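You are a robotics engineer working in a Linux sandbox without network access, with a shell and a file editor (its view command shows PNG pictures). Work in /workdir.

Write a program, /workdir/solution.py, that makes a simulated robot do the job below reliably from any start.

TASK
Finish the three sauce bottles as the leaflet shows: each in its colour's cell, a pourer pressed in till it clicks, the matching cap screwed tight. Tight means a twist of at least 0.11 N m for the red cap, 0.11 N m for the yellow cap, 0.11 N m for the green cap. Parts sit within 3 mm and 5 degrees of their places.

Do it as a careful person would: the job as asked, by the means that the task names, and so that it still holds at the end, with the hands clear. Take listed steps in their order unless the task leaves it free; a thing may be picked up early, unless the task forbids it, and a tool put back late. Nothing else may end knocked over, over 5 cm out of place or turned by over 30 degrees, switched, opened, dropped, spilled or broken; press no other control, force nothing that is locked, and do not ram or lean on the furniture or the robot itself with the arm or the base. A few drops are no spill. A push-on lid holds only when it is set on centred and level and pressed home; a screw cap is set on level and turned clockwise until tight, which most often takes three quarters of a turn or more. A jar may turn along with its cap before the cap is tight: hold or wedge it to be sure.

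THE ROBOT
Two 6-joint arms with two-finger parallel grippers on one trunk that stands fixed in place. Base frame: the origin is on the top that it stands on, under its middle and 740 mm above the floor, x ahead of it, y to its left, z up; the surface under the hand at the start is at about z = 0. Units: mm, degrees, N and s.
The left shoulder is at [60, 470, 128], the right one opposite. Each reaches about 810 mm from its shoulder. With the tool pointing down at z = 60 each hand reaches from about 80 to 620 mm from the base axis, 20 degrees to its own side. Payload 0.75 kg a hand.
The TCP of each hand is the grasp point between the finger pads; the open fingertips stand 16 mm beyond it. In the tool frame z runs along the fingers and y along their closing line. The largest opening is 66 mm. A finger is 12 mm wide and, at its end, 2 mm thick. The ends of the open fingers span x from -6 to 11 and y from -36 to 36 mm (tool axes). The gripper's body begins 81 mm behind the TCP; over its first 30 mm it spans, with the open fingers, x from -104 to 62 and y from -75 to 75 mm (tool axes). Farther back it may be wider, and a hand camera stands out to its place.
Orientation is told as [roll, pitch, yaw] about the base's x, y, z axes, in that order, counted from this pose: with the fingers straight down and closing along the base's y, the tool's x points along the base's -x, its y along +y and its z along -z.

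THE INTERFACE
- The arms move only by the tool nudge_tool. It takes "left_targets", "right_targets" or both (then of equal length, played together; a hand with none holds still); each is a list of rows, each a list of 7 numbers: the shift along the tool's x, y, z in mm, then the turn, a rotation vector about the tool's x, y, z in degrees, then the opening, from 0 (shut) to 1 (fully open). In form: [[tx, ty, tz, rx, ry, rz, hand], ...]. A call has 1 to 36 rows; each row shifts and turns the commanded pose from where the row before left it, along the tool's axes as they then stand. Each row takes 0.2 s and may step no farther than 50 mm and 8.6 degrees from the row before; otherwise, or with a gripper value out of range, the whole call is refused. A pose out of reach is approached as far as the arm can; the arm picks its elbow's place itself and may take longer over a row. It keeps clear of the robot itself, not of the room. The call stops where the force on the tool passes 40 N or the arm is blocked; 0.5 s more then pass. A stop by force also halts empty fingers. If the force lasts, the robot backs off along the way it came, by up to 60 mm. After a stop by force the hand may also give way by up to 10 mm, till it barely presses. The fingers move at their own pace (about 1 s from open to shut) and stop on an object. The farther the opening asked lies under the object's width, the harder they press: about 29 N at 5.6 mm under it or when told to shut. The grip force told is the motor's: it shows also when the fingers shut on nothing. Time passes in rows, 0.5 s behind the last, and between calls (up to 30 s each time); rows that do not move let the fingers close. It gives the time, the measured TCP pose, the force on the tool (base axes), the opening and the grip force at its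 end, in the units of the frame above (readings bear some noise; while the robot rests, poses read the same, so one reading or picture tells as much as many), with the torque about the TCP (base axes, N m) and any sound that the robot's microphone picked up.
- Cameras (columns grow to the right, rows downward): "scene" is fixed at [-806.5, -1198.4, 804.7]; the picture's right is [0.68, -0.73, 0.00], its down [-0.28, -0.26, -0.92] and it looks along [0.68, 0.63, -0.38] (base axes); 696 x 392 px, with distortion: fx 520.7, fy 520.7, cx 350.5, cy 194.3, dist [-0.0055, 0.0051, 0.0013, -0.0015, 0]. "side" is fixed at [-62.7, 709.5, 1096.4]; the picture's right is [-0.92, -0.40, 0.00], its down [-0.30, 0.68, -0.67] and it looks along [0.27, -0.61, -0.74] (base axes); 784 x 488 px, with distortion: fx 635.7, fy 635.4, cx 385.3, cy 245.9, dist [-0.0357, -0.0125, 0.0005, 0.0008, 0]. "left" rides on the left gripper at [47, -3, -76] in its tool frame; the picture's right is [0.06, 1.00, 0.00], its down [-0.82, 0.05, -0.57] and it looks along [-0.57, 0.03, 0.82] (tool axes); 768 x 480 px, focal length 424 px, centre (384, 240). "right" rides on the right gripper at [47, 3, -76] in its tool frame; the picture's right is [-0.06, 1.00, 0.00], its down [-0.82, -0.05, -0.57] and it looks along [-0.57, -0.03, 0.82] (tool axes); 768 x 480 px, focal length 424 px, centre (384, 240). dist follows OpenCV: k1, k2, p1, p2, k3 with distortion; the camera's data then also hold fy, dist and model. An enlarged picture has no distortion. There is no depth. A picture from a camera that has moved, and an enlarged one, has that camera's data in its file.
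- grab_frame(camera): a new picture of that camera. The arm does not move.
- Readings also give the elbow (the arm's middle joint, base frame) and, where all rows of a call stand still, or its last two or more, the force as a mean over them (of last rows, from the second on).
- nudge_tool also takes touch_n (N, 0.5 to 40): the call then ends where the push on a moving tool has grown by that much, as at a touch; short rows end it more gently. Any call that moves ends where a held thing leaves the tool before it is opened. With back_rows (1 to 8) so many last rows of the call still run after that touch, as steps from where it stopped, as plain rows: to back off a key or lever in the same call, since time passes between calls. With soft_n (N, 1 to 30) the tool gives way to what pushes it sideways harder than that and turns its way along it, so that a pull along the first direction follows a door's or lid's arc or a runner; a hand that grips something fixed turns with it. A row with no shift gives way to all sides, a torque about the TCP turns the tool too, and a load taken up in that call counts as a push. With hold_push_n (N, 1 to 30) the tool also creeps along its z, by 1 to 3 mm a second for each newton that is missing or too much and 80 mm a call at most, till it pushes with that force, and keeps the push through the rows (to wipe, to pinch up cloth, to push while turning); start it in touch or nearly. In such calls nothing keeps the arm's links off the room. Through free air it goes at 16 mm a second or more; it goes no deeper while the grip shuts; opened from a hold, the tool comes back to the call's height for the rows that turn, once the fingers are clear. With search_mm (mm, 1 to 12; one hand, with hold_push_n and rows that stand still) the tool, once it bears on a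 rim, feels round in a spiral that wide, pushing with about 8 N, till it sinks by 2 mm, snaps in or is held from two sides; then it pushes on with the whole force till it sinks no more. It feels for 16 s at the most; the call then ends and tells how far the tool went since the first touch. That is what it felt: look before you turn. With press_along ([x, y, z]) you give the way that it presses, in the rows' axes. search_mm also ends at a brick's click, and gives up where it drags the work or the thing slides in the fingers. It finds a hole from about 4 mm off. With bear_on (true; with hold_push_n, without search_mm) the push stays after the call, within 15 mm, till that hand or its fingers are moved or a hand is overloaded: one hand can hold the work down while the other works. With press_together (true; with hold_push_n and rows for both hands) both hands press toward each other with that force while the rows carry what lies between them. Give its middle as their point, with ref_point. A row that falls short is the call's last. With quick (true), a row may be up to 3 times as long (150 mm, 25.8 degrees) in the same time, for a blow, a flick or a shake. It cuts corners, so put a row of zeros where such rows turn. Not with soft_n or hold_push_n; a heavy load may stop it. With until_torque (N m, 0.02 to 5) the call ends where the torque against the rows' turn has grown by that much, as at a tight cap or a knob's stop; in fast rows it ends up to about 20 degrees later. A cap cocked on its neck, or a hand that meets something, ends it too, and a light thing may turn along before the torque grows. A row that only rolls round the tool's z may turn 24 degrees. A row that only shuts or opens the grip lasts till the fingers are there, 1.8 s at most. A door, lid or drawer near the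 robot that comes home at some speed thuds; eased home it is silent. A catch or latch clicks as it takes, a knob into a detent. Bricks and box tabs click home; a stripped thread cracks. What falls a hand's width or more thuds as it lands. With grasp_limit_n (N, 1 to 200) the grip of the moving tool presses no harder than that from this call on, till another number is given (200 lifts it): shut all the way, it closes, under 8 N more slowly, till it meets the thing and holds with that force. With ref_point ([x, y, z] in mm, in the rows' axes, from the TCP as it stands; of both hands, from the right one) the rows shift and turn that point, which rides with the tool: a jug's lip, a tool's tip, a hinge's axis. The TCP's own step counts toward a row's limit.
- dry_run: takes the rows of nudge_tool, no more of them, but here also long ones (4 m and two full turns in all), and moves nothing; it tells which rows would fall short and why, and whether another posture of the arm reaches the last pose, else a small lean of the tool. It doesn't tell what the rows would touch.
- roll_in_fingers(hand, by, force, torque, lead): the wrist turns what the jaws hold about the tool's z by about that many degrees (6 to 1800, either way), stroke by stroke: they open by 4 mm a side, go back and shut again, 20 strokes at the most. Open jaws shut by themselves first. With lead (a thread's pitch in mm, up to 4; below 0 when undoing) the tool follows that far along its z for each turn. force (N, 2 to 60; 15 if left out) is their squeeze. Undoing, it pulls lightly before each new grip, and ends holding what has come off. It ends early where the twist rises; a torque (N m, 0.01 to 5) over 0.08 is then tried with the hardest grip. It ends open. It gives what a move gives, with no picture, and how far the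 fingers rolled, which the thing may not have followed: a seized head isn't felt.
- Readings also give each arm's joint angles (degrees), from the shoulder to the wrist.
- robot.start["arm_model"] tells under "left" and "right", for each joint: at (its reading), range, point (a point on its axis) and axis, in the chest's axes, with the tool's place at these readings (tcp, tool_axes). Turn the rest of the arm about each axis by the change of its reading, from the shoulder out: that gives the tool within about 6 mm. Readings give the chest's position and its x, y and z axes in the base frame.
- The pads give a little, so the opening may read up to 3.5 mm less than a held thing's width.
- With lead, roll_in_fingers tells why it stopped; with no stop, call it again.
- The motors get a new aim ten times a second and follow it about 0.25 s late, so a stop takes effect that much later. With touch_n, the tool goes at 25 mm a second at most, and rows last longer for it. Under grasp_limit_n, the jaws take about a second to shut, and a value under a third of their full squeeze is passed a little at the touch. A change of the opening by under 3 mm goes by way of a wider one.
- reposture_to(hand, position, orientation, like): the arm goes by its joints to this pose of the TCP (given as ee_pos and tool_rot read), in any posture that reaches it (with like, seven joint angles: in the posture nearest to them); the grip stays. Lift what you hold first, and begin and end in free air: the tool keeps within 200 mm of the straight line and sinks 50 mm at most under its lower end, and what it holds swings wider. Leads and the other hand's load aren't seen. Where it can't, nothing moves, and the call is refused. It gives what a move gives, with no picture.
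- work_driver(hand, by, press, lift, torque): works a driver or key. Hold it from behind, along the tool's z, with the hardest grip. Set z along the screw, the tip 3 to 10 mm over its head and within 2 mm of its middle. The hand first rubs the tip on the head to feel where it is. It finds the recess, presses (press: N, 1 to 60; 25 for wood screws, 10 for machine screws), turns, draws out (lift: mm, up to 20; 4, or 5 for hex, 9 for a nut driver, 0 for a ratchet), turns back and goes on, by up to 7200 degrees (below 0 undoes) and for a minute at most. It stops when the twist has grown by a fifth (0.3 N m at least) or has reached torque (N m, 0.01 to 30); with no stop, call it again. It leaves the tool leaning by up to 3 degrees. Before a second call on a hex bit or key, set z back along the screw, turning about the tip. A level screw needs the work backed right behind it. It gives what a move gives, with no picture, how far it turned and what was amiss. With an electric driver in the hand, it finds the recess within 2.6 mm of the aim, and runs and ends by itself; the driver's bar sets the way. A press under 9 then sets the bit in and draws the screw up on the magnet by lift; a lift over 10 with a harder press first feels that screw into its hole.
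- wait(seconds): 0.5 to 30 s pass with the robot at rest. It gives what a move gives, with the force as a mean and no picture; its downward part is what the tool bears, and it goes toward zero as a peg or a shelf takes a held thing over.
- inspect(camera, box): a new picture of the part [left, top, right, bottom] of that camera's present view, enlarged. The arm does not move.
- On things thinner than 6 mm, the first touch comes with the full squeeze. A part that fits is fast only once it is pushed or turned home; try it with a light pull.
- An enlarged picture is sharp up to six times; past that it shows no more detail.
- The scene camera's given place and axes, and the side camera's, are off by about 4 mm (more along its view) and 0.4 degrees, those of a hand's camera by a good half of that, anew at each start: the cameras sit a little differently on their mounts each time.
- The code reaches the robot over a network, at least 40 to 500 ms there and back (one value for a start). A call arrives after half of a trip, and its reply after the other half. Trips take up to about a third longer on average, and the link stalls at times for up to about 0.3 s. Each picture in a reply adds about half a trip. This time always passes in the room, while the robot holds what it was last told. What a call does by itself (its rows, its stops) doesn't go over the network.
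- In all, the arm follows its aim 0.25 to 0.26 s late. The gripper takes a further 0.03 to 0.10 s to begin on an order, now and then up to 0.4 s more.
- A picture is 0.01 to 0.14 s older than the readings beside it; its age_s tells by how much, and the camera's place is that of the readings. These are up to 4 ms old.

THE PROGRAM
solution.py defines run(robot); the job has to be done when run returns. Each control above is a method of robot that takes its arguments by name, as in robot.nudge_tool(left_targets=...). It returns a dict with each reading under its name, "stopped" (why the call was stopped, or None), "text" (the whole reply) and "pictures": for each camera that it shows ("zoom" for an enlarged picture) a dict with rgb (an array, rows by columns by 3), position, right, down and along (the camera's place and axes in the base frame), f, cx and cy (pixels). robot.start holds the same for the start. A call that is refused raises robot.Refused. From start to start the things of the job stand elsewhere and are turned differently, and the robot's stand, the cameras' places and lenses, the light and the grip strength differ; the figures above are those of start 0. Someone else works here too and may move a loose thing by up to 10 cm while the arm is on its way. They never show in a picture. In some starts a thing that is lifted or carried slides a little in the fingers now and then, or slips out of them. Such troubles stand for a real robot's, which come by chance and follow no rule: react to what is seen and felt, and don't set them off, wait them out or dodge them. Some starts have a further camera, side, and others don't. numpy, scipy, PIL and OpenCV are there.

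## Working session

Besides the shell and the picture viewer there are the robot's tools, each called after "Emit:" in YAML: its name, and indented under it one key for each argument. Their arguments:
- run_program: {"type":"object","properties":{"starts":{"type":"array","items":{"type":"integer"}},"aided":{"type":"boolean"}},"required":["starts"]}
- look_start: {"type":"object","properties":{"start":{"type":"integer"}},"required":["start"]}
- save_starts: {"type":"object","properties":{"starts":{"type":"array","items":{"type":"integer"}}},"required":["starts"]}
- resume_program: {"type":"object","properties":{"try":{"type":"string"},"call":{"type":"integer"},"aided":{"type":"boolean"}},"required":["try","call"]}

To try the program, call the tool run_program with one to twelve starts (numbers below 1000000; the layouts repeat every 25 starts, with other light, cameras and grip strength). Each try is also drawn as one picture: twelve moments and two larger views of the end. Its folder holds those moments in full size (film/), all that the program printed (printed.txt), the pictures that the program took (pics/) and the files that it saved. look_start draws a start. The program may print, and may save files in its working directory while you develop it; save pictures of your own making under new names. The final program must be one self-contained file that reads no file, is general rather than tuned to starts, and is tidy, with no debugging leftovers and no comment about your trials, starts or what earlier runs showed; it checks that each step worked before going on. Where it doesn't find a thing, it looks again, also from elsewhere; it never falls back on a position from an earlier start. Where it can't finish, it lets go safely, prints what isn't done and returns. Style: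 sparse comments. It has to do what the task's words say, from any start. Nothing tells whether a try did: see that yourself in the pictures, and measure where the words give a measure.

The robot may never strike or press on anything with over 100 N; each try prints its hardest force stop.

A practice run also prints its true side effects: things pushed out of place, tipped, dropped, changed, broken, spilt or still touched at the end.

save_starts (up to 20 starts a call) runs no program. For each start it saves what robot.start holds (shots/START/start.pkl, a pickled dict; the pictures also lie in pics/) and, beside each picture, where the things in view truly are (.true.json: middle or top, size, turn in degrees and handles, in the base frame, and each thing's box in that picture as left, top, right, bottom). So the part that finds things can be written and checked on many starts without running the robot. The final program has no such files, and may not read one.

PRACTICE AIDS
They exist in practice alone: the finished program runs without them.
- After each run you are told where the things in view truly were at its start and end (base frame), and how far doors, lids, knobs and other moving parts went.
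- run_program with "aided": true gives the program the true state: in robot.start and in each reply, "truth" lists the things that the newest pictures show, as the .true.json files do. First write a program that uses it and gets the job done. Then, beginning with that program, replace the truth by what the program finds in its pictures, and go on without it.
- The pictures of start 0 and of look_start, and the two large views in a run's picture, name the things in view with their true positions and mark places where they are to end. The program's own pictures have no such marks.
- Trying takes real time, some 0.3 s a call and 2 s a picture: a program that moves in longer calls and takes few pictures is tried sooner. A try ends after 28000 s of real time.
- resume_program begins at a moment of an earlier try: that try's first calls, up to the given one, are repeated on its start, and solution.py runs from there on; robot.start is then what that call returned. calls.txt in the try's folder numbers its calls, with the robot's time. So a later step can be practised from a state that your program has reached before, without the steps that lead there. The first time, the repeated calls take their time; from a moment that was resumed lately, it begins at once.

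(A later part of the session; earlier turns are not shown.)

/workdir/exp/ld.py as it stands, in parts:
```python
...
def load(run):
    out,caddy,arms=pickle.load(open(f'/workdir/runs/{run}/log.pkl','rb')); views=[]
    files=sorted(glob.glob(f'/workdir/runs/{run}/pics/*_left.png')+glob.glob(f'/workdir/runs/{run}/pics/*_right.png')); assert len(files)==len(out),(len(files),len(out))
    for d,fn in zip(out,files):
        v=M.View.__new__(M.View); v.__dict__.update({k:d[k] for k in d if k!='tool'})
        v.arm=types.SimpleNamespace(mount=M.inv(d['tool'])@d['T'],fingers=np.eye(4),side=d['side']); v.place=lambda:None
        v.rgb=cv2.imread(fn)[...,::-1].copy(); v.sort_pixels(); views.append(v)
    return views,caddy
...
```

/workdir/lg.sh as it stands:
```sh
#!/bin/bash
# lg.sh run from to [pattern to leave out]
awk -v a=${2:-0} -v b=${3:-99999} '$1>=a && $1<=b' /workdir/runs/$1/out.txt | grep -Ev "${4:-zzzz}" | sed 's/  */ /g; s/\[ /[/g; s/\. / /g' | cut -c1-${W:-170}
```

Emit:
run_program:
  starts: [54,59,60,64,65,66,68,69,71,72,73,75]
  aided: true

```text
start 54: the program ran to its end; ended at 944 s after 460 calls; force stops 0; side effects: none; picture: runs/020_start54/film.png
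truly, at the start (base frame, mm): marble caddy middle [261.0, -10.0, 23.0], turned -159.0 degrees; red sauce bottle middle [347.0, 141.0, 56.0], turned -119.0 degrees; yellow sauce bottle middle [249.0, 340.0, 66.0], turned -62.0 degrees; green sauce bottle middle [158.0, 241.0, 56.0], turned -30.0 degrees; white pourer middle [441.0, 22.0, 12.0], turned 136.0 degrees; red cap middle [382.0, -323.0, 18.0], turned -7.0 degrees; white pourer middle [427.0, 116.0, 12.0], turned -168.0 degrees; yellow cap middle [239.0, -286.0, 18.0], turned -90.0 degrees; white pourer middle [283.0, -142.0, 22.0], turned 72.0 degrees; green cap middle [515.0, -191.0, 18.0], turned 139.0 degrees; bottle board middle [339.0, 304.0, 5.0], turned -91.0 degrees; cap board middle [340.0, -190.0, 10.0], turned -90.0 degrees; pepper sauce leaflet middle [594.0, 84.0, 133.0], turned -85.0 degrees; red napkin middle [351.0, 610.0, 13.0]
truly, at the end (base frame, mm): marble caddy middle [261.0, -10.0, 23.0], turned -160.0 degrees; red sauce bottle middle [332.0, 17.0, 68.0], turned -162.0 degrees; yellow sauce bottle middle [261.0, -10.0, 68.0], turned 18.0 degrees; green sauce bottle middle [190.0, -36.0, 68.0], turned -71.0 degrees; white pourer middle [261.0, -10.0, 127.0], turned 99.0 degrees; red cap middle [332.0, 17.0, 126.0], turned 76.0 degrees; white pourer middle [332.0, 17.0, 127.0], turned -55.0 degrees; yellow cap middle [261.0, -10.0, 126.0], turned 59.0 degrees; white pourer middle [190.0, -36.0, 127.0], turned 127.0 degrees; green cap middle [190.0, -36.0, 126.0], turned 98.0 degrees; blue dish cloth middle [331.0, -472.0, 19.0]; bottle board middle [339.0, 304.0, 5.0], turned -91.0 degrees; red napkin middle [351.0, 610.0, 13.0]; cap board middle [340.0, -190.0, 10.0], turned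 -90.0 degrees
All three bottles are finished.
460 calls

start 59: the program ran to its end; ended at 1432 s after 613 calls; force stops 0; side effects: none; picture: runs/020_start59/film.png
truly, at the start (base frame, mm): marble caddy middle [253.0, 11.0, 23.0], turned -102.0 degrees; red sauce bottle middle [410.0, 145.0, 56.0], turned -114.0 degrees; yellow sauce bottle middle [541.0, 317.0, 21.0], turned 132.0 degrees; green sauce bottle middle [312.0, 382.0, 28.0], turned -179.0 degrees; white pourer middle [384.0, -138.0, 12.0], turned -125.0 degrees; red cap middle [191.0, -204.0, 18.0], turned -114.0 degrees; white pourer middle [399.0, -51.0, 12.0], turned 74.0 degrees; yellow cap middle [425.0, -273.0, 28.0], turned 83.0 degrees; white pourer middle [449.0, 4.0, 12.0], turned -85.0 degrees; green cap middle [237.0, -145.0, 18.0], turned 170.0 degrees; bottle board middle [340.0, 260.0, 5.0], turned -90.0 degrees; cap board middle [340.0, -240.0, 10.0], turned -90.0 degrees; pepper sauce leaflet middle [600.0, 3.0, 133.0], turned -93.0 degrees
truly, at the end (base frame, mm): marble caddy middle [253.0, 11.0, 23.0], turned -102.0 degrees; red sauce bottle middle [269.0, 86.0, 68.0], turned 168.0 degrees; yellow sauce bottle middle [253.0, 11.0, 68.0], turned -103.0 degrees; green sauce bottle middle [237.0, -63.0, 68.0], turned -14.0 degrees; white pourer middle [237.0, -63.0, 127.0], turned 158.0 degrees; red cap middle [269.0, 86.0, 126.0], turned 110.0 degrees; white pourer middle [253.0, 11.0, 127.0], turned 90.0 degrees; yellow cap middle [253.0, 11.0, 126.0], turned -87.0 degrees; white pourer middle [269.0, 86.0, 127.0], turned -103.0 degrees; green cap middle [237.0, -63.0, 126.0], turned -99.0 degrees; blue dish cloth middle [331.0, -522.0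, 19.0]; red napkin middle [351.0, 560.0, 13.0]; bottle board middle [340.0, 260.0, 5.0], turned -90.0 degrees; cap board middle [340.0, -240.0, 10.0], turned -90.0 degrees
bottle of the yellow cell: it slipped out of the fingers
bottle of the green cell: the fingers did not get round it
pourer of the green cell: it is not before the fingers
pourer of the green cell: it is not where it was
All three bottles are finished.
613 calls

start 60: the program ran to its end; ended at 1372 s after 519 calls; force stops 0; side effects: none; picture: runs/020_start60/film.png
truly, at the start (base frame, mm): marble caddy middle [386.0, 25.0, 23.0], turned 91.0 degrees; red sauce bottle middle [196.0, 125.0, 56.0], turned 82.0 degrees; yellow sauce bottle middle [342.0, 243.0, 66.0], turned -18.0 degrees; green sauce bottle middle [516.0, 288.0, 56.0], turned 79.0 degrees; white pourer middle [408.0, -267.0, 22.0], turned -1.0 degrees; red cap middle [291.0, -366.0, 18.0], turned -34.0 degrees; white pourer middle [395.0, -218.0, 22.0], turned 65.0 degrees; yellow cap middle [184.0, -225.0, 18.0], turned -55.0 degrees; white pourer middle [262.0, -22.0, 12.0], turned 2.0 degrees; green cap middle [438.0, -135.0, 18.0], turned -27.0 degrees; bottle board middle [340.0, 260.0, 5.0], turned -90.0 degrees; cap board middle [340.0, -240.0, 10.0], turned -90.0 degrees; pepper sauce leaflet middle [613.0, 4.0, 133.0], turned -89.0 degrees; blue dish cloth middle [331.0, -522.0, 19.0]
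truly, at the end (base frame, mm): marble caddy middle [386.0, 24.0, 23.0], turned 90.0 degrees; red sauce bottle middle [387.0, -52.0, 68.0], turned 88.0 degrees; yellow sauce bottle middle [386.0, 24.0, 68.0], turned -91.0 degrees; green sauce bottle middle [385.0, 100.0, 68.0], turned 0.0 degrees; white pourer middle [387.0, -52.0, 127.0], turned 17.0 degrees; red cap middle [387.0, -52.0, 126.0], turned 142.0 degrees; white pourer middle [386.0, 24.0, 127.0], turned 93.0 degrees; yellow cap middle [386.0, 24.0, 126.0], turned 154.0 degrees; white pourer middle [385.0, 100.0, 127.0], turned 17.0 degrees; green cap middle [385.0, 100.0, 126.0], turned 113.0 degrees; blue dish cloth middle [331.0, -522.0, 19.0]; red napkin middle [351.0, 560.0, 13.0]; bottle board middle [340.0, 260.0, 5.0], turned -90.0 degrees; cap board middle [340.0, -240.0, 10.0], turned -90.0 degrees
All three bottles are finished.
519 calls

start 64: the program ran to its end; ended at 1253 s after 593 calls; force stops 0; side effects: none; picture: runs/020_start64/film.png
truly, at the start (base frame, mm): marble caddy middle [310.0, 20.0, 23.0], turned -90.0 degrees; red sauce bottle middle [345.0, 158.0, 54.0], turned -90.0 degrees; yellow sauce bottle middle [332.0, 397.0, 28.0], turned -180.0 degrees; green sauce bottle middle [421.0, 343.0, 56.0], turned -109.0 degrees; white pourer middle [431.0, 40.0, 12.0], turned -113.0 degrees; red cap middle [438.0, -364.0, 18.0], turned 10.0 degrees; white pourer middle [194.0, 35.0, 12.0], turned 3.0 degrees; yellow cap middle [438.0, -65.0, 18.0], turned -24.0 degrees; white pourer middle [383.0, 35.0, 12.0], turned 57.0 degrees; green cap middle [175.0, -248.0, 18.0], turned -144.0 degrees; cap board middle [342.0, -215.0, 10.0], turned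 -73.0 degrees; bottle board middle [340.0, 260.0, 5.0], turned -90.0 degrees; pepper sauce leaflet middle [591.0, 59.0, 133.0], turned -92.0 degrees
truly, at the end (base frame, mm): marble caddy middle [310.0, 20.0, 23.0], turned -90.0 degrees; red sauce bottle middle [310.0, 96.0, 68.0], turned -92.0 degrees; yellow sauce bottle middle [310.0, 20.0, 68.0], turned 178.0 degrees; green sauce bottle middle [311.0, -56.0, 68.0], turned 180.0 degrees; white pourer middle [310.0, 96.0, 127.0], turned -122.0 degrees; red cap middle [310.0, 96.0, 126.0], turned -105.0 degrees; white pourer middle [310.0, 20.0, 127.0], turned 58.0 degrees; yellow cap middle [310.0, 20.0, 126.0], turned 104.0 degrees; white pourer middle [311.0, -56.0, 127.0], turned 152.0 degrees; green cap middle [311.0, -56.0, 126.0], turned 4.0 degrees; blue dish cloth middle [331.0, -522.0, 19.0]; red napkin middle [351.0, 560.0, 13.0]; bottle board middle [340.0, 260.0, 5.0], turned -90.0 degrees; cap board middle [342.0, -215.0, 10.0], turned -73.0 degrees
bottle of the red cell: it is not in its place
cap of the yellow cell: the fingers did not get round it
All three bottles are finished.
593 calls

start 65: the program ran to its end; ended at 1244 s after 561 calls; force stops 0; side effects: none; picture: runs/020_start65/film.png
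truly, at the start (base frame, mm): marble caddy middle [386.0, -144.0, 23.0], turned 77.0 degrees; red sauce bottle middle [317.0, -15.0, 21.0], turned -91.0 degrees; yellow sauce bottle middle [368.0, 188.0, 56.0], turned 90.0 degrees; green sauce bottle middle [245.0, 4.0, 56.0], turned 145.0 degrees; white pourer middle [272.0, -94.0, 12.0], turned 176.0 degrees; red cap middle [200.0, -473.0, 18.0], turned -149.0 degrees; white pourer middle [302.0, -320.0, 22.0], turned 2.0 degrees; yellow cap middle [206.0, -351.0, 18.0], turned -18.0 degrees; white pourer middle [391.0, -397.0, 22.0], turned 4.0 degrees; green cap middle [206.0, -203.0, 18.0], turned -105.0 degrees; bottle board middle [340.0, 110.0, 5.0], turned -90.0 degrees; cap board middle [340.0, -390.0, 10.0], turned -90.0 degrees; pepper sauce leaflet middle [594.0, -143.0, 133.0], turned -91.0 degrees; blue dish cloth middle [331.0, -672.0, 19.0]; red napkin middle [351.0, 409.0, 13.0]
truly, at the end (base frame, mm): marble caddy middle [386.0, -144.0, 23.0], turned 77.0 degrees; red sauce bottle middle [369.0, -218.0, 68.0], turned -15.0 degrees; yellow sauce bottle middle [386.0, -144.0, 68.0], turned -15.0 degrees; green sauce bottle middle [404.0, -70.0, 68.0], turned 165.0 degrees; white pourer middle [404.0, -70.0, 127.0], turned 170.0 degrees; red cap middle [369.0, -218.0, 126.0], turned 51.0 degrees; white pourer middle [386.0, -144.0, 127.0], turned 14.0 degrees; yellow cap middle [386.0, -144.0, 126.0], turned 170.0 degrees; white pourer middle [369.0, -218.0, 127.0], turned 29.0 degrees; green cap middle [404.0, -70.0, 126.0], turned 29.0 degrees; red napkin middle [351.0, 409.0, 13.0]; cap board middle [340.0, -390.0, 10.0], turned -90.0 degrees; blue dish cloth middle [331.0, -672.0,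 19.0]; bottle board middle [340.0, 110.0, 5.0], turned -90.0 degrees
cap of the red cell: the fingers did not get round it
cap of the red cell: the fingers did not get round it
All three bottles are finished.
561 calls

start 66: the program ran to its end; ended at 1281 s after 568 calls; force stops 0; side effects: none; picture: runs/020_start66/film.png
truly, at the start (base frame, mm): marble caddy middle [236.0, 65.0, 23.0], turned 49.0 degrees; red sauce bottle middle [190.0, 257.0, 56.0], turned -70.0 degrees; yellow sauce bottle middle [427.0, 132.0, 56.0], turned -90.0 degrees; green sauce bottle middle [266.0, 353.0, 66.0], turned 136.0 degrees; white pourer middle [329.0, -217.0, 22.0], turned 84.0 degrees; red cap middle [379.0, -307.0, 18.0], turned 126.0 degrees; white pourer middle [180.0, -236.0, 12.0], turned -17.0 degrees; yellow cap middle [198.0, -101.0, 18.0], turned 92.0 degrees; white pourer middle [261.0, -245.0, 9.0], turned 81.0 degrees; green cap middle [256.0, -173.0, 28.0], turned -170.0 degrees; cap board middle [353.0, -175.0, 10.0], turned -102.0 degrees; blue dish cloth middle [331.0, -472.0, 19.0]; pepper sauce leaflet middle [611.0, 59.0, 133.0], turned -91.0 degrees; bottle board middle [336.0, 310.0, 5.0], turned -89.0 degrees
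truly, at the end (base frame, mm): marble caddy middle [236.0, 65.0, 23.0], turned 49.0 degrees; red sauce bottle middle [186.0, 7.0, 68.0], turned -42.0 degrees; yellow sauce bottle middle [236.0, 65.0, 68.0], turned 137.0 degrees; green sauce bottle middle [286.0, 123.0, 68.0], turned 137.0 degrees; white pourer middle [286.0, 123.0, 127.0], turned -73.0 degrees; red cap middle [186.0, 7.0, 126.0], turned -33.0 degrees; white pourer middle [236.0, 65.0, 127.0], turned -8.0 degrees; yellow cap middle [236.0, 65.0, 126.0], turned -132.0 degrees; white pourer middle [186.0, 7.0, 127.0], turned -160.0 degrees; green cap middle [286.0, 123.0, 126.0], turned -33.0 degrees; blue dish cloth middle [331.0, -472.0, 19.0]; bottle board middle [336.0, 310.0, 5.0], turned -89.0 degrees; red napkin middle [351.0, 609.0, 13.0]; cap board middle [353.0, -175.0, 10.0], turned -102.0 degrees
pourer of the green cell: it is not before the fingers
pourer of the green cell: it is not where it was
All three bottles are finished.
568 calls

start 68: the program ran to its end; ended at 1552 s after 614 calls; force stops 0; side effects: none; picture: runs/020_start68/film.png
truly, at the start (base frame, mm): marble caddy middle [379.0, 56.0, 23.0], turned 91.0 degrees; red sauce bottle middle [233.0, 62.0, 56.0], turned 34.0 degrees; yellow sauce bottle middle [372.0, 385.0, 21.0], turned -173.0 degrees; green sauce bottle middle [280.0, 299.0, 66.0], turned 67.0 degrees; white pourer middle [413.0, -240.0, 22.0], turned -46.0 degrees; red cap middle [211.0, -81.0, 18.0], turned -86.0 degrees; white pourer middle [303.0, 16.0, 12.0], turned -73.0 degrees; yellow cap middle [474.0, -268.0, 18.0], turned -28.0 degrees; white pourer middle [207.0, -320.0, 12.0], turned -139.0 degrees;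 green cap middle [428.0, -351.0, 18.0], turned 63.0 degrees; bottle board middle [328.0, 264.0, 5.0], turned -95.0 degrees; cap board middle [340.0, -240.0, 10.0], turned -90.0 degrees; pepper sauce leaflet middle [607.0, 24.0, 133.0], turned -87.0 degrees; blue dish cloth middle [331.0, -522.0, 19.0]
truly, at the end (base frame, mm): marble caddy middle [379.0, 56.0, 23.0], turned 91.0 degrees; red sauce bottle middle [380.0, -20.0, 68.0], turned 91.0 degrees; yellow sauce bottle middle [379.0, 56.0, 68.0], turned 180.0 degrees; green sauce bottle middle [377.0, 132.0, 68.0], turned 90.0 degrees; white pourer middle [379.0, 56.0, 127.0], turned -21.0 degrees; red cap middle [380.0, -20.0, 126.0], turned 53.0 degrees; white pourer middle [377.0, 132.0, 127.0], turned 76.0 degrees; yellow cap middle [379.0, 56.0, 126.0], turned -149.0 degrees; white pourer middle [380.0, -20.0, 127.0], turned 27.0 degrees; green cap middle [377.0, 132.0, 126.0], turned -118.0 degrees; blue dish cloth middle [331.0, -522.0, 19.0]; red napkin middle [351.0, 560.0, 13.0]; bottle board middle [328.0, 264.0, 5.0], turned -95.0 degrees; cap board middle [340.0, -240.0, 10.0], turned -90.0 degrees
cap of the green cell: it is not before the fingers
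cap of the green cell: it is not where it was
All three bottles are finished.
614 calls

start 69: the program ran to its end; ended at 1123 s after 512 calls; force stops 1, the hardest at 40 N; side effects: none; picture: runs/020_start69/film.png
truly, at the start (base frame, mm): marble caddy middle [254.0, -42.0, 23.0], turned -15.0 degrees; red sauce bottle middle [183.0, 82.0, 56.0], turned -1.0 degrees; yellow sauce bottle middle [420.0, 37.0, 21.0], turned 169.0 degrees; green sauce bottle middle [343.0, 201.0, 66.0], turned 142.0 degrees; white pourer middle [171.0, -290.0, 12.0], turned 123.0 degrees; red cap middle [302.0, -226.0, 16.0], turned -3.0 degrees; white pourer middle [459.0, -415.0, 12.0], turned 13.0 degrees; yellow cap middle [428.0, -200.0, 18.0], turned 105.0 degrees; white pourer middle [482.0, -375.0, 12.0], turned 164.0 degrees; green cap middle [400.0, -146.0, 18.0], turned -101.0 degrees; bottle board middle [340.0, 160.0, 5.0], turned -90.0 degrees; cap board middle [340.0, -340.0, 10.0], turned -90.0 degrees; pepper sauce leaflet middle [607.0, -113.0, 133.0], turned -90.0 degrees; blue dish cloth middle [331.0, -622.0, 19.0]
truly, at the end (base frame, mm): marble caddy middle [254.0, -41.0, 23.0], turned -15.0 degrees; red sauce bottle middle [181.0, -22.0, 68.0], turned -17.0 degrees; yellow sauce bottle middle [254.0, -41.0, 68.0], turned -17.0 degrees; green sauce bottle middle [328.0, -61.0, 68.0], turned -106.0 degrees; white pourer middle [181.0, -22.0, 127.0], turned 129.0 degrees; red cap middle [181.0, -22.0, 126.0], turned 149.0 degrees; white pourer middle [328.0, -61.0, 127.0], turned 83.0 degrees; yellow cap middle [254.0, -41.0, 126.0], turned -93.0 degrees; white pourer middle [254.0, -41.0, 127.0], turned -125.0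 degrees; green cap middle [328.0, -61.0, 126.0], turned 8.0 degrees; red napkin middle [351.0, 460.0, 13.0]; cap board middle [340.0, -340.0, 10.0], turned -90.0 degrees; blue dish cloth middle [331.0, -622.0, 19.0]; bottle board middle [340.0, 160.0, 5.0], turned -90.0 degrees
pourer of the yellow cell: no way to take it
All three bottles are finished.
512 calls

start 71: the program ran to its end; ended at 1355 s after 589 calls; force stops 0; side effects: none; picture: runs/020_start71/film.png
truly, at the start (base frame, mm): marble caddy middle [328.0, -57.0, 23.0], turned -88.0 degrees; red sauce bottle middle [260.0, 201.0, 66.0], turned 9.0 degrees; yellow sauce bottle middle [390.0, 343.0, 21.0], turned 1.0 degrees; green sauce bottle middle [315.0, 292.0, 56.0], turned 160.0 degrees; white pourer middle [243.0, -107.0, 12.0], turned -82.0 degrees; red cap middle [207.0, -229.0, 18.0], turned -7.0 degrees; white pourer middle [392.0, -369.0, 12.0], turned 103.0 degrees; yellow cap middle [443.0, -412.0, 18.0], turned 89.0 degrees; white pourer middle [359.0, -264.0, 22.0], turned -15.0 degrees; green cap middle [177.0, -168.0, 18.0], turned -152.0 degrees; bottle board middle [338.0, 206.0, 5.0], turned -89.0 degrees; pepper sauce leaflet middle [590.0, 2.0, 133.0], turned -89.0 degrees; cap board middle [338.0, -283.0, 10.0], turned -88.0 degrees; blue dish cloth middle [331.0, -572.0, 19.0]
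truly, at the end (base frame, mm): marble caddy middle [328.0, -56.0, 23.0], turned -88.0 degrees; red sauce bottle middle [326.0, 20.0, 68.0], turned 0.0 degrees; yellow sauce bottle middle [328.0, -56.0, 68.0], turned -90.0 degrees; green sauce bottle middle [331.0, -132.0, 68.0], turned 0.0 degrees; white pourer middle [331.0, -132.0, 127.0], turned 170.0 degrees; red cap middle [326.0, 20.0, 126.0], turned 60.0 degrees; white pourer middle [328.0, -56.0, 127.0], turned 70.0 degrees; yellow cap middle [328.0, -56.0, 126.0], turned -60.0 degrees; white pourer middle [326.0, 20.0, 127.0], turned 73.0 degrees; green cap middle [331.0, -132.0, 126.0], turned -18.0 degrees; red napkin middle [351.0, 509.0, 13.0]; blue dish cloth middle [331.0, -572.0, 19.0]; cap board middle [338.0, -283.0, 10.0], turned -88.0 degrees; bottle board middle [338.0, 206.0, 5.0], turned -89.0 degrees
bottle of the green cell: no clear way
bottle of the green cell: the fingers did not get round it
All three bottles are finished.
589 calls

start 72: the program ran to its end; ended at 1243 s after 577 calls; force stops 0; side effects: none; picture: runs/020_start72/film.png
truly, at the start (base frame, mm): marble caddy middle [317.0, 7.0, 23.0], turned -91.0 degrees; red sauce bottle middle [189.0, 111.0, 56.0], turned -32.0 degrees; yellow sauce bottle middle [312.0, 172.0, 56.0], turned 175.0 degrees; green sauce bottle middle [142.0, 310.0, 21.0], turned 41.0 degrees; white pourer middle [423.0, 75.0, 12.0], turned 52.0 degrees; red cap middle [200.0, -277.0, 18.0], turned -163.0 degrees; white pourer middle [401.0, -65.0, 12.0], turned 45.0 degrees; yellow cap middle [385.0, -354.0, 15.0], turned -5.0 degrees; white pourer middle [436.0, -126.0, 12.0], turned 68.0 degrees; green cap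 middle [225.0, -18.0, 18.0], turned 27.0 degrees; cap board middle [340.0, -240.0, 10.0], turned -90.0 degrees; bottle board middle [342.0, 310.0, 5.0], turned -93.0 degrees; pepper sauce leaflet middle [569.0, -11.0, 133.0], turned -90.0 degrees; blue dish cloth middle [331.0, -522.0, 19.0]
truly, at the end (base frame, mm): marble caddy middle [317.0, 7.0, 23.0], turned -91.0 degrees; red sauce bottle middle [319.0, 83.0, 68.0], turned -93.0 degrees; yellow sauce bottle middle [317.0, 7.0, 68.0], turned 177.0 degrees; green sauce bottle middle [315.0, -69.0, 68.0], turned 86.0 degrees; red cap middle [319.0, 83.0, 126.0], turned 88.0 degrees; white pourer middle [317.0, 7.0, 127.0], turned -34.0 degrees; yellow cap middle [317.0, 7.0, 126.0], turned -98.0 degrees; white pourer middle [315.0, -69.0, 127.0], turned -64.0 degrees; green cap middle [315.0, -69.0, 126.0], turned 79.0 degrees; blue dish cloth middle [331.0, -522.0, 19.0]; red napkin middle [351.0, 560.0, 13.0]; bottle board middle [342.0, 310.0, 5.0], turned -93.0 degrees; cap board middle [340.0, -240.0, 10.0], turned -90.0 degrees
bottle of the green cell: the fingers did not get round it
All three bottles are finished.
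577 calls

start 73: the program ran to its end; ended at 1106 s after 517 calls; force stops 0; side effects: none; picture: runs/020_start73/film.png
truly, at the start (base frame, mm): marble caddy middle [310.0, 20.0, 23.0], turned -90.0 degrees; red sauce bottle middle [413.0, 14.0, 56.0], turned 112.0 degrees; yellow sauce bottle middle [395.0, 349.0, 56.0], turned 140.0 degrees; green sauce bottle middle [412.0, 165.0, 56.0], turned -30.0 degrees; white pourer middle [196.0, 85.0, 12.0], turned 45.0 degrees; red cap middle [182.0, -69.0, 18.0], turned -102.0 degrees; white pourer middle [226.0, -26.0, 12.0], turned -94.0 degrees; yellow cap middle [256.0, -341.0, 18.0], turned 14.0 degrees; white pourer middle [396.0, -341.0, 9.0], turned 58.0 degrees; green cap middle [298.0, -231.0, 28.0], turned 116.0 degrees; bottle board middle [340.0, 260.0, 5.0], turned -90.0 degrees; cap board middle [339.0, -222.0, 10.0], turned -94.0 degrees; pepper sauce leaflet middle [605.0, 2.0, 133.0], turned -88.0 degrees; red napkin middle [351.0, 559.0, 13.0]; blue dish cloth middle [331.0, -522.0, 19.0]
truly, at the end (base frame, mm): marble caddy middle [310.0, 20.0, 23.0], turned -90.0 degrees; red sauce bottle middle [310.0, 96.0, 68.0], turned 90.0 degrees; yellow sauce bottle middle [310.0, 20.0, 68.0], turned 89.0 degrees; green sauce bottle middle [311.0, -56.0, 68.0], turned 90.0 degrees; white pourer middle [310.0, 96.0, 127.0], turned 106.0 degrees; red cap middle [310.0, 96.0, 126.0], turned 72.0 degrees; white pourer middle [310.0, 20.0, 127.0], turned 86.0 degrees; yellow cap middle [310.0, 20.0, 126.0], turned -167.0 degrees; white pourer middle [311.0, -56.0, 127.0], turned -103.0 degrees; green cap middle [311.0, -56.0, 126.0], turned -78.0 degrees; blue dish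 cloth middle [331.0, -522.0, 19.0]; red napkin middle [351.0, 559.0, 13.0]; bottle board middle [340.0, 260.0, 5.0], turned -90.0 degrees; cap board middle [339.0, -222.0, 10.0], turned -94.0 degrees
All three bottles are finished.
517 calls

start 75: the program ran to its end; ended at 1712 s after 672 calls; force stops 0; side effects: none; picture: runs/020_start75/film.png
truly, at the start (base frame, mm): marble caddy middle [340.0, 35.0, 23.0], turned -179.0 degrees; red sauce bottle middle [374.0, 193.0, 66.0], turned 134.0 degrees; yellow sauce bottle middle [513.0, 222.0, 56.0], turned 130.0 degrees; green sauce bottle middle [192.0, 73.0, 21.0], turned -118.0 degrees; white pourer middle [175.0, -244.0, 12.0], turned -118.0 degrees; red cap middle [203.0, -117.0, 18.0], turned 59.0 degrees; white pourer middle [452.0, -410.0, 9.0], turned 175.0 degrees; yellow cap middle [380.0, -322.0, 28.0], turned -70.0 degrees; white pourer middle [400.0, -39.0, 12.0], turned 168.0 degrees; green cap middle [314.0, -196.0, 22.0], turned -114.0 degrees; cap board middle [340.0, -290.0, 10.0], turned -90.0 degrees; bottle board middle [322.0, 208.0, 5.0], turned -89.0 degrees; pepper sauce leaflet middle [612.0, -36.0, 133.0], turned -91.0 degrees; blue dish cloth middle [331.0, -572.0, 19.0]
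truly, at the end (base frame, mm): marble caddy middle [340.0, 35.0, 23.0], turned -179.0 degrees; red sauce bottle middle [416.0, 36.0, 68.0], turned 179.0 degrees; yellow sauce bottle middle [340.0, 36.0, 68.0], turned -89.0 degrees; green sauce bottle middle [264.0, 34.0, 68.0], turned -1.0 degrees; white pourer middle [340.0, 36.0, 127.0], turned -131.0 degrees; red cap middle [416.0, 36.0, 126.0], turned 84.0 degrees; white pourer middle [264.0, 34.0, 127.0], turned 14.0 degrees; yellow cap middle [340.0, 36.0, 126.0], turned -23.0 degrees; white pourer middle [416.0, 36.0, 127.0], turned 158.0 degrees; green cap middle [264.0, 34.0, 126.0], turned -166.0 degrees; red napkin middle [351.0, 509.0, 13.0]; blue dish cloth middle [331.0, -572.0, 19.0]; cap board middle [340.0, -290.0, 10.0], turned -90.0 degrees; bottle board middle [322.0, 208.0, 5.0], turned -89.0 degrees
pourer of the green cell: no way to take it
cap of the red cell: it is not before the fingers
cap of the red cell: it is not where it was
All three bottles are finished.
672 calls
```

```bash
cd /workdir; for r in 020_start59 020_start64 020_start65 020_start71 020_start72; do echo == $r; for n in $(grep 'take TROUBLE the fingers did not get' runs/$r/out.txt | awk '{print $1}'); do grep ' > take' runs/$r/out.txt | awk -v n=$n '$1<=n' | tail -1 | cut -c1-150; W=130 ./lg.sh $r $((n-3)) $((n)) ; echo; done; done
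```

```text
== 020_start59
 197   462 > take right gbottle[125.  82.  55.] t0 hold(slant 0 w 42 [ 3.5  0.  68.7]) T[126.3  79.2  67.6] z[   0.   -1. -100.] [v193 v195 v197]
 199 473  r 7 [126.2 83.9 154.9] g 60.3 F [-1.7 -23.2 -5.9] tz 0.05 q6 155.0
 200 473 caddy right added [0.3 0.4 0.2 -0.1 0.1 0 ]
 200 473 fit bottle 4 share 0.54 last 0.40 [0.2 -0.3 1.3 0.2 0.1 0.1]
 201 476  r 7 [127.8 83.1 144.6] g 60.3 F [0.3 3.7 5.7] tz 0.0 q6 155.6
 201 476 settle 1 [-0.7 0.2 -0 0 -0.1 -0.2]
 202 480  r 15 [127.1 82.4 68 ] g 60.3 F [-1.2 -1.8 -6 ] tz -0.07 q6 155.1
 202 480 ! take TROUBLE the fingers did not get round it
 202 480 ! advance TROUBLE the fingers did not get round it
 202 480 > free_hands gbottle[126 82 56.] t0

== 020_start64
 439   899 > take right ycap[441. -68.  21.] t0 hold(slant 0 w 31 [ 0.   0.  22.7]) T[441.  -68.3  25.8] z[   0.   -0. -100.] [v435 v437 v439]
 441 902 fit cap 4 share 0.88 last 0.82 [-0.5 0.2 0.2 0.3 0 0 ]
 442 905  r 7 [438.3 -67.2 67.7] g 46.6 F [-1.8 -4.5 2.4] tz -0.01 q6 2.6
 442 905 settle 1 [0 0.6 1 0.1 -0.2 0.2]
 443 907  r 9 [437.8 -67 29.3] g 46.6 F [3.3 4.5 5.9] tz 0.04 q6 2.9
 444 908  r 1 [437.6 -68.6 22.3] g 46.6 F [10.5 11.8 1.5] tz -0.01 q6 2.7
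 444 908 ! take TROUBLE the fingers did not get round it
 444 908 ! advance TROUBLE the fingers did not get round it
 444 908 > free_hands ycap[441 -68 21.] t0

== 020_start65
 383   834 > take right rcap[ 210. -469.   20.] t0 hold(slant 0 w 31 [ 0.   0.  22.7]) T[ 210.  -469.5   25. ] z[   0.    0. -100.] [v379 v381 v383]
 387 842  r 7 [199.8 -478.6 69.5] g 46.8 F [-1.6 -1.8 8 ] tz 0.07 q6 -27.4
 388 844  r 7 [199.9 -478.9 68.5] g 46.8 F [-1.6 -1.7 7.4] tz 0.02 q6 -28.2
 389 846  r 7 [199.7 -478.3 68.4] g 46.8 F [-3 1.5 6.9] tz -0.03 q6 -27.3
 389 846 settle 4 [0.8 -0.3 3.1 -0.3 -0.2 0 ]
 390 847  r 9 [199.6 -478.3 68.3] g 46.8 F [-3.7 1.5 5.4] tz 0.0 q6 -27.3
 390 847 ! take TROUBLE the fingers did not get round it
 390 847 ! advance TROUBLE the fingers did not get round it
 390 847 > free_hands rcap[210 -470 20.] t0

 399   861 > take right rcap[ 211. -470.   20.] t0 hold(slant 0 w 31 [ 0.   0.  22.7]) T[ 210.5 -469.6   25.1] z[   1.    0. -100.] [v395 v397 v399]
 400 867  r 21 [200.2 -478 77.8] g 46.9 F [-3 2 8.2] tz -0.03 q6 25.3
 401 867 fit cap 4 share 0.85 last 0.81 [-1 0 0.8 -0.1 0.6 0.2]
 402 869  r 7 [199 -477.4 66.4] g 46.9 F [-3.1 -0.5 7.8] tz 0.04 q6 25.2
 402 869 settle 1 [0.4 -0.5 0.8 0.2 -0.2 -0.1]
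 403 870  r 9 [198.9 -477.4 66.2] g 46.9 F [-2.7 -0.7 8.3] tz 0.01 q6 25.2
 403 870 ! take TROUBLE the fingers did not get round it
 403 870 ! advance TROUBLE the fingers did not get round it
 403 870 > free_hands rcap[210 -469 21.] t0

== 020_start71
 127   308 > take right gbottle[140.  74.  55.] t0 hold(slant 0 w 42 [ 3.5  0.  68.7]) T[143.6  73.7  67.8] z[   0.   -0. -100.] [v122 v125 v127]
 128 311  r 6 [137.6 73.1 156.3] g 60.0 F [-3.5 -25.4 -8.2] tz -0.01 q6 80.0
 129 311 caddy right local [-0.4 0.4 0.3 0.4 -0.2 0.1]
 129 311 fit bottle 4 share 0.69 last 0.68 [0.2 -0.5 0.9 0.1 0.2 -0.2]
 130 314  r 7 [140.2 72.4 142.7] g 60.0 F [1.4 5.2 6.4] tz -0.02 q6 80.4
 130 314 settle 1 [1.1 0.2 -2.2 -0.1 0.3 -0.3]
 131 317  r 14 [138.4 69.7 65.5] g 60.0 F [3.4 19.5 1.8] tz 0.04 q6 80.1
 131 317 ! take TROUBLE the fingers did not get round it
 131 317 ! advance TROUBLE the fingers did not get round it
 131 317 > free_hands gbottle[140 73 56.] t0

== 020_start72
 158   330 > take right gbottle[120. 211.  20.] t89 hold(slant 52 w 42 [-48.5   0.   41.6]) T[120.6 203.4  23.8] z[ -1.  60. -80.] [v154 v156 v158]
 161 336  r 7 [124.5 168.2 70.2] g 60.1 F [-1.1 -18.8 -0.2] tz -0.05 q6 -12.5
 162 338  r 7 [122 167.3 73.3] g 60.1 F [-2 -18.7 0.1] tz 0.01 q6 -12.6
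 163 340  r 7 [122.5 165.4 74.7] g 60.1 F [-2 -8.7 2.6] tz 0.08 q6 -13.1
 163 340 settle 3 [-0.4 -0.4 1.5 0.2 -0.2 0.2]
 164 343  r 13 [122.7 203.2 18.7] g 60.1 F [-1.9 -21.9 0.5] tz 0.0 q6 -11.9
 164 343 ! take TROUBLE the fingers did not get round it
 164 343 ! advance TROUBLE the fingers did not get round it
 164 343 > free_hands gbottle[120 212 21.] t89
```

```bash
cd /workdir && python3 - <<'E'
import pickle
R=pickle.load(open('runs/020_start65/replies.pkl','rb'))
for k in (389,390,403):
    print(k,R[k][2]['text']); print([[round(x,1) for x in r] for r in R[k][1]['right_targets']])
E
W=130 ./lg.sh 020_start65 403 425 truth
```

```text
389 clock: 845.8
left_ee_pos: [233.0, 428.7, 285.2]
left_tool_rot: [0.9, -3.8, -2.4]
left_force: [-0.3, -0.6, -0.6]
left_ft_torque: [0.01, -0.03, 0.0]
left_finger_gap: 65.3
left_gripper_force: 0.0
left_joint angles: [15.4, -35.2, 0.0, 110.3, -1.8, 101.4, 12.6]
left_elbow: [-60.4, 503.5, 406.3]
right_ee_pos: [199.7, -478.3, 68.4]
right_tool_rot: [-1.0, 4.1, 29.4]
right_force: [-3.0, 1.5, 6.9]
right_ft_torque: [-0.11, 0.36, -0.03]
right_finger_gap: 46.8
right_gripper_force: 0.0
right_joint angles: [0.7, -32.7, 0.0, 151.7, -3.2, 64.3, -27.3]
right_elbow: [-54.1, -468.7, 415.0]
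right joints allow a turn about the tool's z of: [50.0, 0.0]
chest position: [0.1, -0.1, 128.0]
chest axes: [[1.0, 0.0, 0.0], [0.0, 1.0, 0.0], [0.0, 0.0, 1.0]]
[[-1.1, -3.8, -8.3, 1.1, -0.7, -0.0, 0.7], [0.0, 0.0, 0.0, 0.0, 0.0, 0.0, 0.7], [0.5, 2.0, 4.2, -0.5, 0.4, -0.0, 0.7], [0.4, 1.5, 3.1, -0.3, 0.3, -0.0, 0.7], [0.3, 0.9, 1.9, -0.2, 0.2, 0.0, 0.7], [0.1, 0.4, 0.9, -0.1, 0.1, 0.0, 0.7], [0.1, 0.1, 0.3, -0.0, 0.0, 0.0, 0.7]]
390 clock: 846.8
left_ee_pos: [233.0, 428.7, 285.2]
left_tool_rot: [0.9, -3.8, -2.4]
left_force: [-0.1, 1.2, -0.2]
left_ft_torque: [0.01, -0.02, -0.01]
left_finger_gap: 65.3
left_gripper_force: 0.0
left_joint angles: [15.4, -35.2, 0.0, 110.3, -1.8, 101.4, 12.6]
left_elbow: [-60.4, 503.5, 406.3]
right_ee_pos: [199.6, -478.3, 68.3]
right_tool_rot: [-1.0, 4.1, 29.4]
right_force: [-3.7, 1.5, 5.4]
right_ft_torque: [-0.11, 0.32, 0.0]
right_finger_gap: 46.8
right_gripper_force: 0.0
right_joint angles: [0.7, -32.7, 0.0, 151.7, -3.2, 64.3, -27.3]
right_elbow: [-54.1, -468.7, 415.0]
right hand out of reach, approached as far as the arm can: row 1 (row 1: the arm would meet the robot's body; short by 5.0 mm and 0.0 degrees)
right joints allow a turn about the tool's z of: [50.0, 0.0]
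chest position: [0.1, -0.1, 128.0]
chest axes: [[1.0, 0.0, 0.0], [0.0, 1.0, 0.0], [0.0, 0.0, 1.0]]
[[0.1, 0.1, 4.6, -0.1, -0.0, -0.1, 0.7], [0.1, 0.1, 4.6, -0.1, -0.0, 0.0, 0.7], [0.1, 0.1, 4.6, -0.1, -0.0, 0.0, 0.7], [-0.0, 0.3, 4.6, -0.1, -0.0, -0.0, 0.7], [-0.0, 0.3, 4.6, -0.1, -0.0, -0.0, 0.7], [-0.0, 0.3, 4.6, -0.1, -0.0, -0.0, 0.7], [-0.0, 0.3, 4.6, -0.1, -0.0, -0.0, 0.7], [-0.0, 0.3, 4.6, -0.1, -0.0, -0.0, 0.7], [-0.0, 0.3, 4.5, -0.1, -0.0, -0.0, 0.7]]
403 clock: 870.4
left_ee_pos: [233.0, 428.7, 285.2]
left_tool_rot: [0.9, -3.8, -2.4]
left_force: [-0.4, 1.1, -0.6]
left_ft_torque: [0.01, -0.02, -0.02]
left_finger_gap: 65.3
left_gripper_force: 0.0
left_joint angles: [15.4, -35.2, 0.0, 110.3, -1.8, 101.4, 12.6]
left_elbow: [-60.4, 503.5, 406.3]
right_ee_pos: [198.9, -477.4, 66.2]
right_tool_rot: [-3.6, 1.7, -23.2]
right_force: [-2.7, -0.7, 8.3]
right_ft_torque: [-0.08, 0.41, 0.01]
right_finger_gap: 46.9
right_gripper_force: 0.0
right_joint angles: [0.8, -32.7, 0.0, 152.1, -2.9, 63.7, 25.2]
right_elbow: [-49.6, -470.2, 414.3]
right hand out of reach, approached as far as the arm can: row 1 (row 1: the arm would meet the robot's body; short by 4.0 mm and 0.0 degrees)
right joints allow a turn about the tool's z of: [0.0, -40.0]
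chest position: [0.1, -0.1, 128.0]
chest axes: [[1.0, 0.0, 0.0], [0.0, 1.0, 0.0], [0.0, 0.0, 1.0]]
[[-0.1, 0.2, 4.5, 0.1, 0.0, -0.1, 0.7], [-0.1, 0.2, 4.5, 0.0, 0.0, -0.1, 0.7], [-0.1, 0.2, 4.5, 0.0, 0.0, -0.1, 0.7], [-0.0, 0.4, 4.5, -0.0, 0.0, -0.1, 0.7], [-0.0, 0.4, 4.5, -0.0, 0.0, -0.1, 0.7], [-0.0, 0.4, 4.5, -0.0, 0.0, -0.1, 0.7], [-0.0, 0.5, 4.5, -0.0, 0.0, -0.1, 0.7], [-0.0, 0.5, 4.5, -0.0, 0.0, -0.1, 0.7], [-0.0, 0.5, 4.5, -0.0, 0.0, -0.1, 0.7]]
 403 870  r 9 [198.9 -477.4 66.2] g 46.9 F [-2.7 -0.7 8.3] tz 0.01 q6 25.2
 403 870 ! take TROUBLE the fingers did not get round it
 403 870 ! advance TROUBLE the fingers did not get round it
 403 870 > free_hands rcap[210 -469 21.] t0
 404 872  r 2 [198.8 -477.4 66 ] g 46.8 F [-1.6 -1.3 6.9] tz 0.01 q6 25.2
 405 873  r 2 [200.1 -476 65.5] g 54.4 F [1.4 -0.1 6.3] tz 0.03 q6 25.2
 406 875  r 7 [197.2 -476.7 102.1] g 54.5 F [3.6 1.6 -9 ] tz 0.04 q6 25.4
 406 875 > advance rcap[210 -469 21.] t0
 406 875 < choose [right hold(slant 0 w 31 [0 0 22.7]) T[209.6 -469.5 25.8] z[0 0 -100.]] 
 406 875 > examine right rcap[210 -469 21.] t0
 407 877  r 4 [195.8 -477.6 127.2] g 65.9 F [-7.9 2.8 -5.5] tz -0.01 q6 20.0
 409 881  r 13 [222.6 -484.7 123 ] g 65.9 F [-8.5 4.5 -1.1] tz 0.13 q6 89.2
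 411 884  r 9 [223.9 -461 126.4] g 65.9 F [-8.3 -1.4 -3.6] tz -0.1 q6 58.1
 412 884 best cap ('0.87', array([0.6, 0.2, 0.1, -0 , -0.3, 6.9]), 'T[210.3 -469.2 3.3] z[-1 0 100.]')
 412 884 hollow 408 -0.02 T[210.1 -469.2 38.3] z[1 -0 -100.]
 412 884 hollow 410 -0.06 T[210.1 -469.2 38.3] z[1 -0 -100.]
 412 884 hollow 412 0.01 T[210.1 -469.2 38.3] z[1 -0 -100.]
 412 884 < examine [v408 v410 v412] 
 412 884 < choose [right hold(slant 0 w 31 [0 0 22.7]) T[210.2 -469.2 26 ] z[1 -0 -100.]] 
 412 884 > take right rcap[210 -469 21.] t0 hold(slant 0 w 31 [0 0 22.7]) T[210.2 -469.2 26 ] z[1 -0 -100.] [v408 v410 v412]
 413 887  r 9 [198.4 -476.8 77.6] g 46.5 F [10.2 2.1 2.3] tz -0.08 q6 5.5
 414 887 fit cap 4 share 0.87 last 0.79 [-0.8 -0.4 -0.4 -0.1 0.4 0.4]
 415 890  r 7 [198.3 -477.8 65.5] g 46.5 F [-2.6 -0.6 7 ] tz 0.04 q6 4.2
 415 890 settle 1 [-0.1 -0.5 0.2 0.1 -0 0.4]
 416 892  r 9 [200.1 -475.6 25.1] g 46.5 F [-1.4 -1.7 7.9] tz -0.08 q6 5.4
 417 894  r 3 [199.7 -475.4 23.8] g 29.8 F [0.8 -1.5 4.6] tz -0.09 q6 5.5
 417 894 > lift right
 418 896  r 7 [199.7 -477.6 54.6] g 30.2 F [2.6 -0.8 -9.7] tz 0.03 q6 5.1
 419 896 hold T[1 0.1 21.6] z[0 0 -100.] share 0.61 [-0.4 0.1 -0.9 0 -0.2 -0 ]
 419 896 < lift v419 
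 419 896 > enter right T[373.7 -211.4 130.4] z[0 0 -100.]
 419 896 > line_up right T[373.7 -211.4 130.4] z[0 0 -100.]
 420 896 hold T[0.9 0.1 21.6] z[0 0 -100.] share 0.62 [-0.1 0 -0 -0 -0.1 0 ]
 421 904  r 28 [363.7 -191.9 220.3] g 30.1 F [-10 -11.7 -7 ] tz -0.05 q6 -155.0
 422 904 hold T[0.8 0.1 21.5] z[1 0 -100.] share 0.57 [-0.1 0 -0.1 0 -0.1 0 ]
 422 904 top pourer share 1.00 [-0 0.4 0 ]
 422 904 < sight_place T[374.3 -211.1 108.8] z[0 0 100.] 
 423 907  r 4 [383.1 -288.3 188.2] g 30.1 F [12.9 8.2 3.8] tz -0.01 q6 -168.8
 424 907 hold T[0.8 0.1 21.4] z[1 0 -100.] share 0.59 [-0 0 -0 -0 -0.1 0 ]
 424 907 top pourer share 1.00 [0.5 0.3 0 ]
 424 907 < sight_place T[374.5 -210.6 108.8] z[0 0 100.] 
 425 909  r 3 [372.6 -225.6 178.4] g 30.1 F [-9.7 -8.2 -3 ] tz -0.01 q6 -160.0
```

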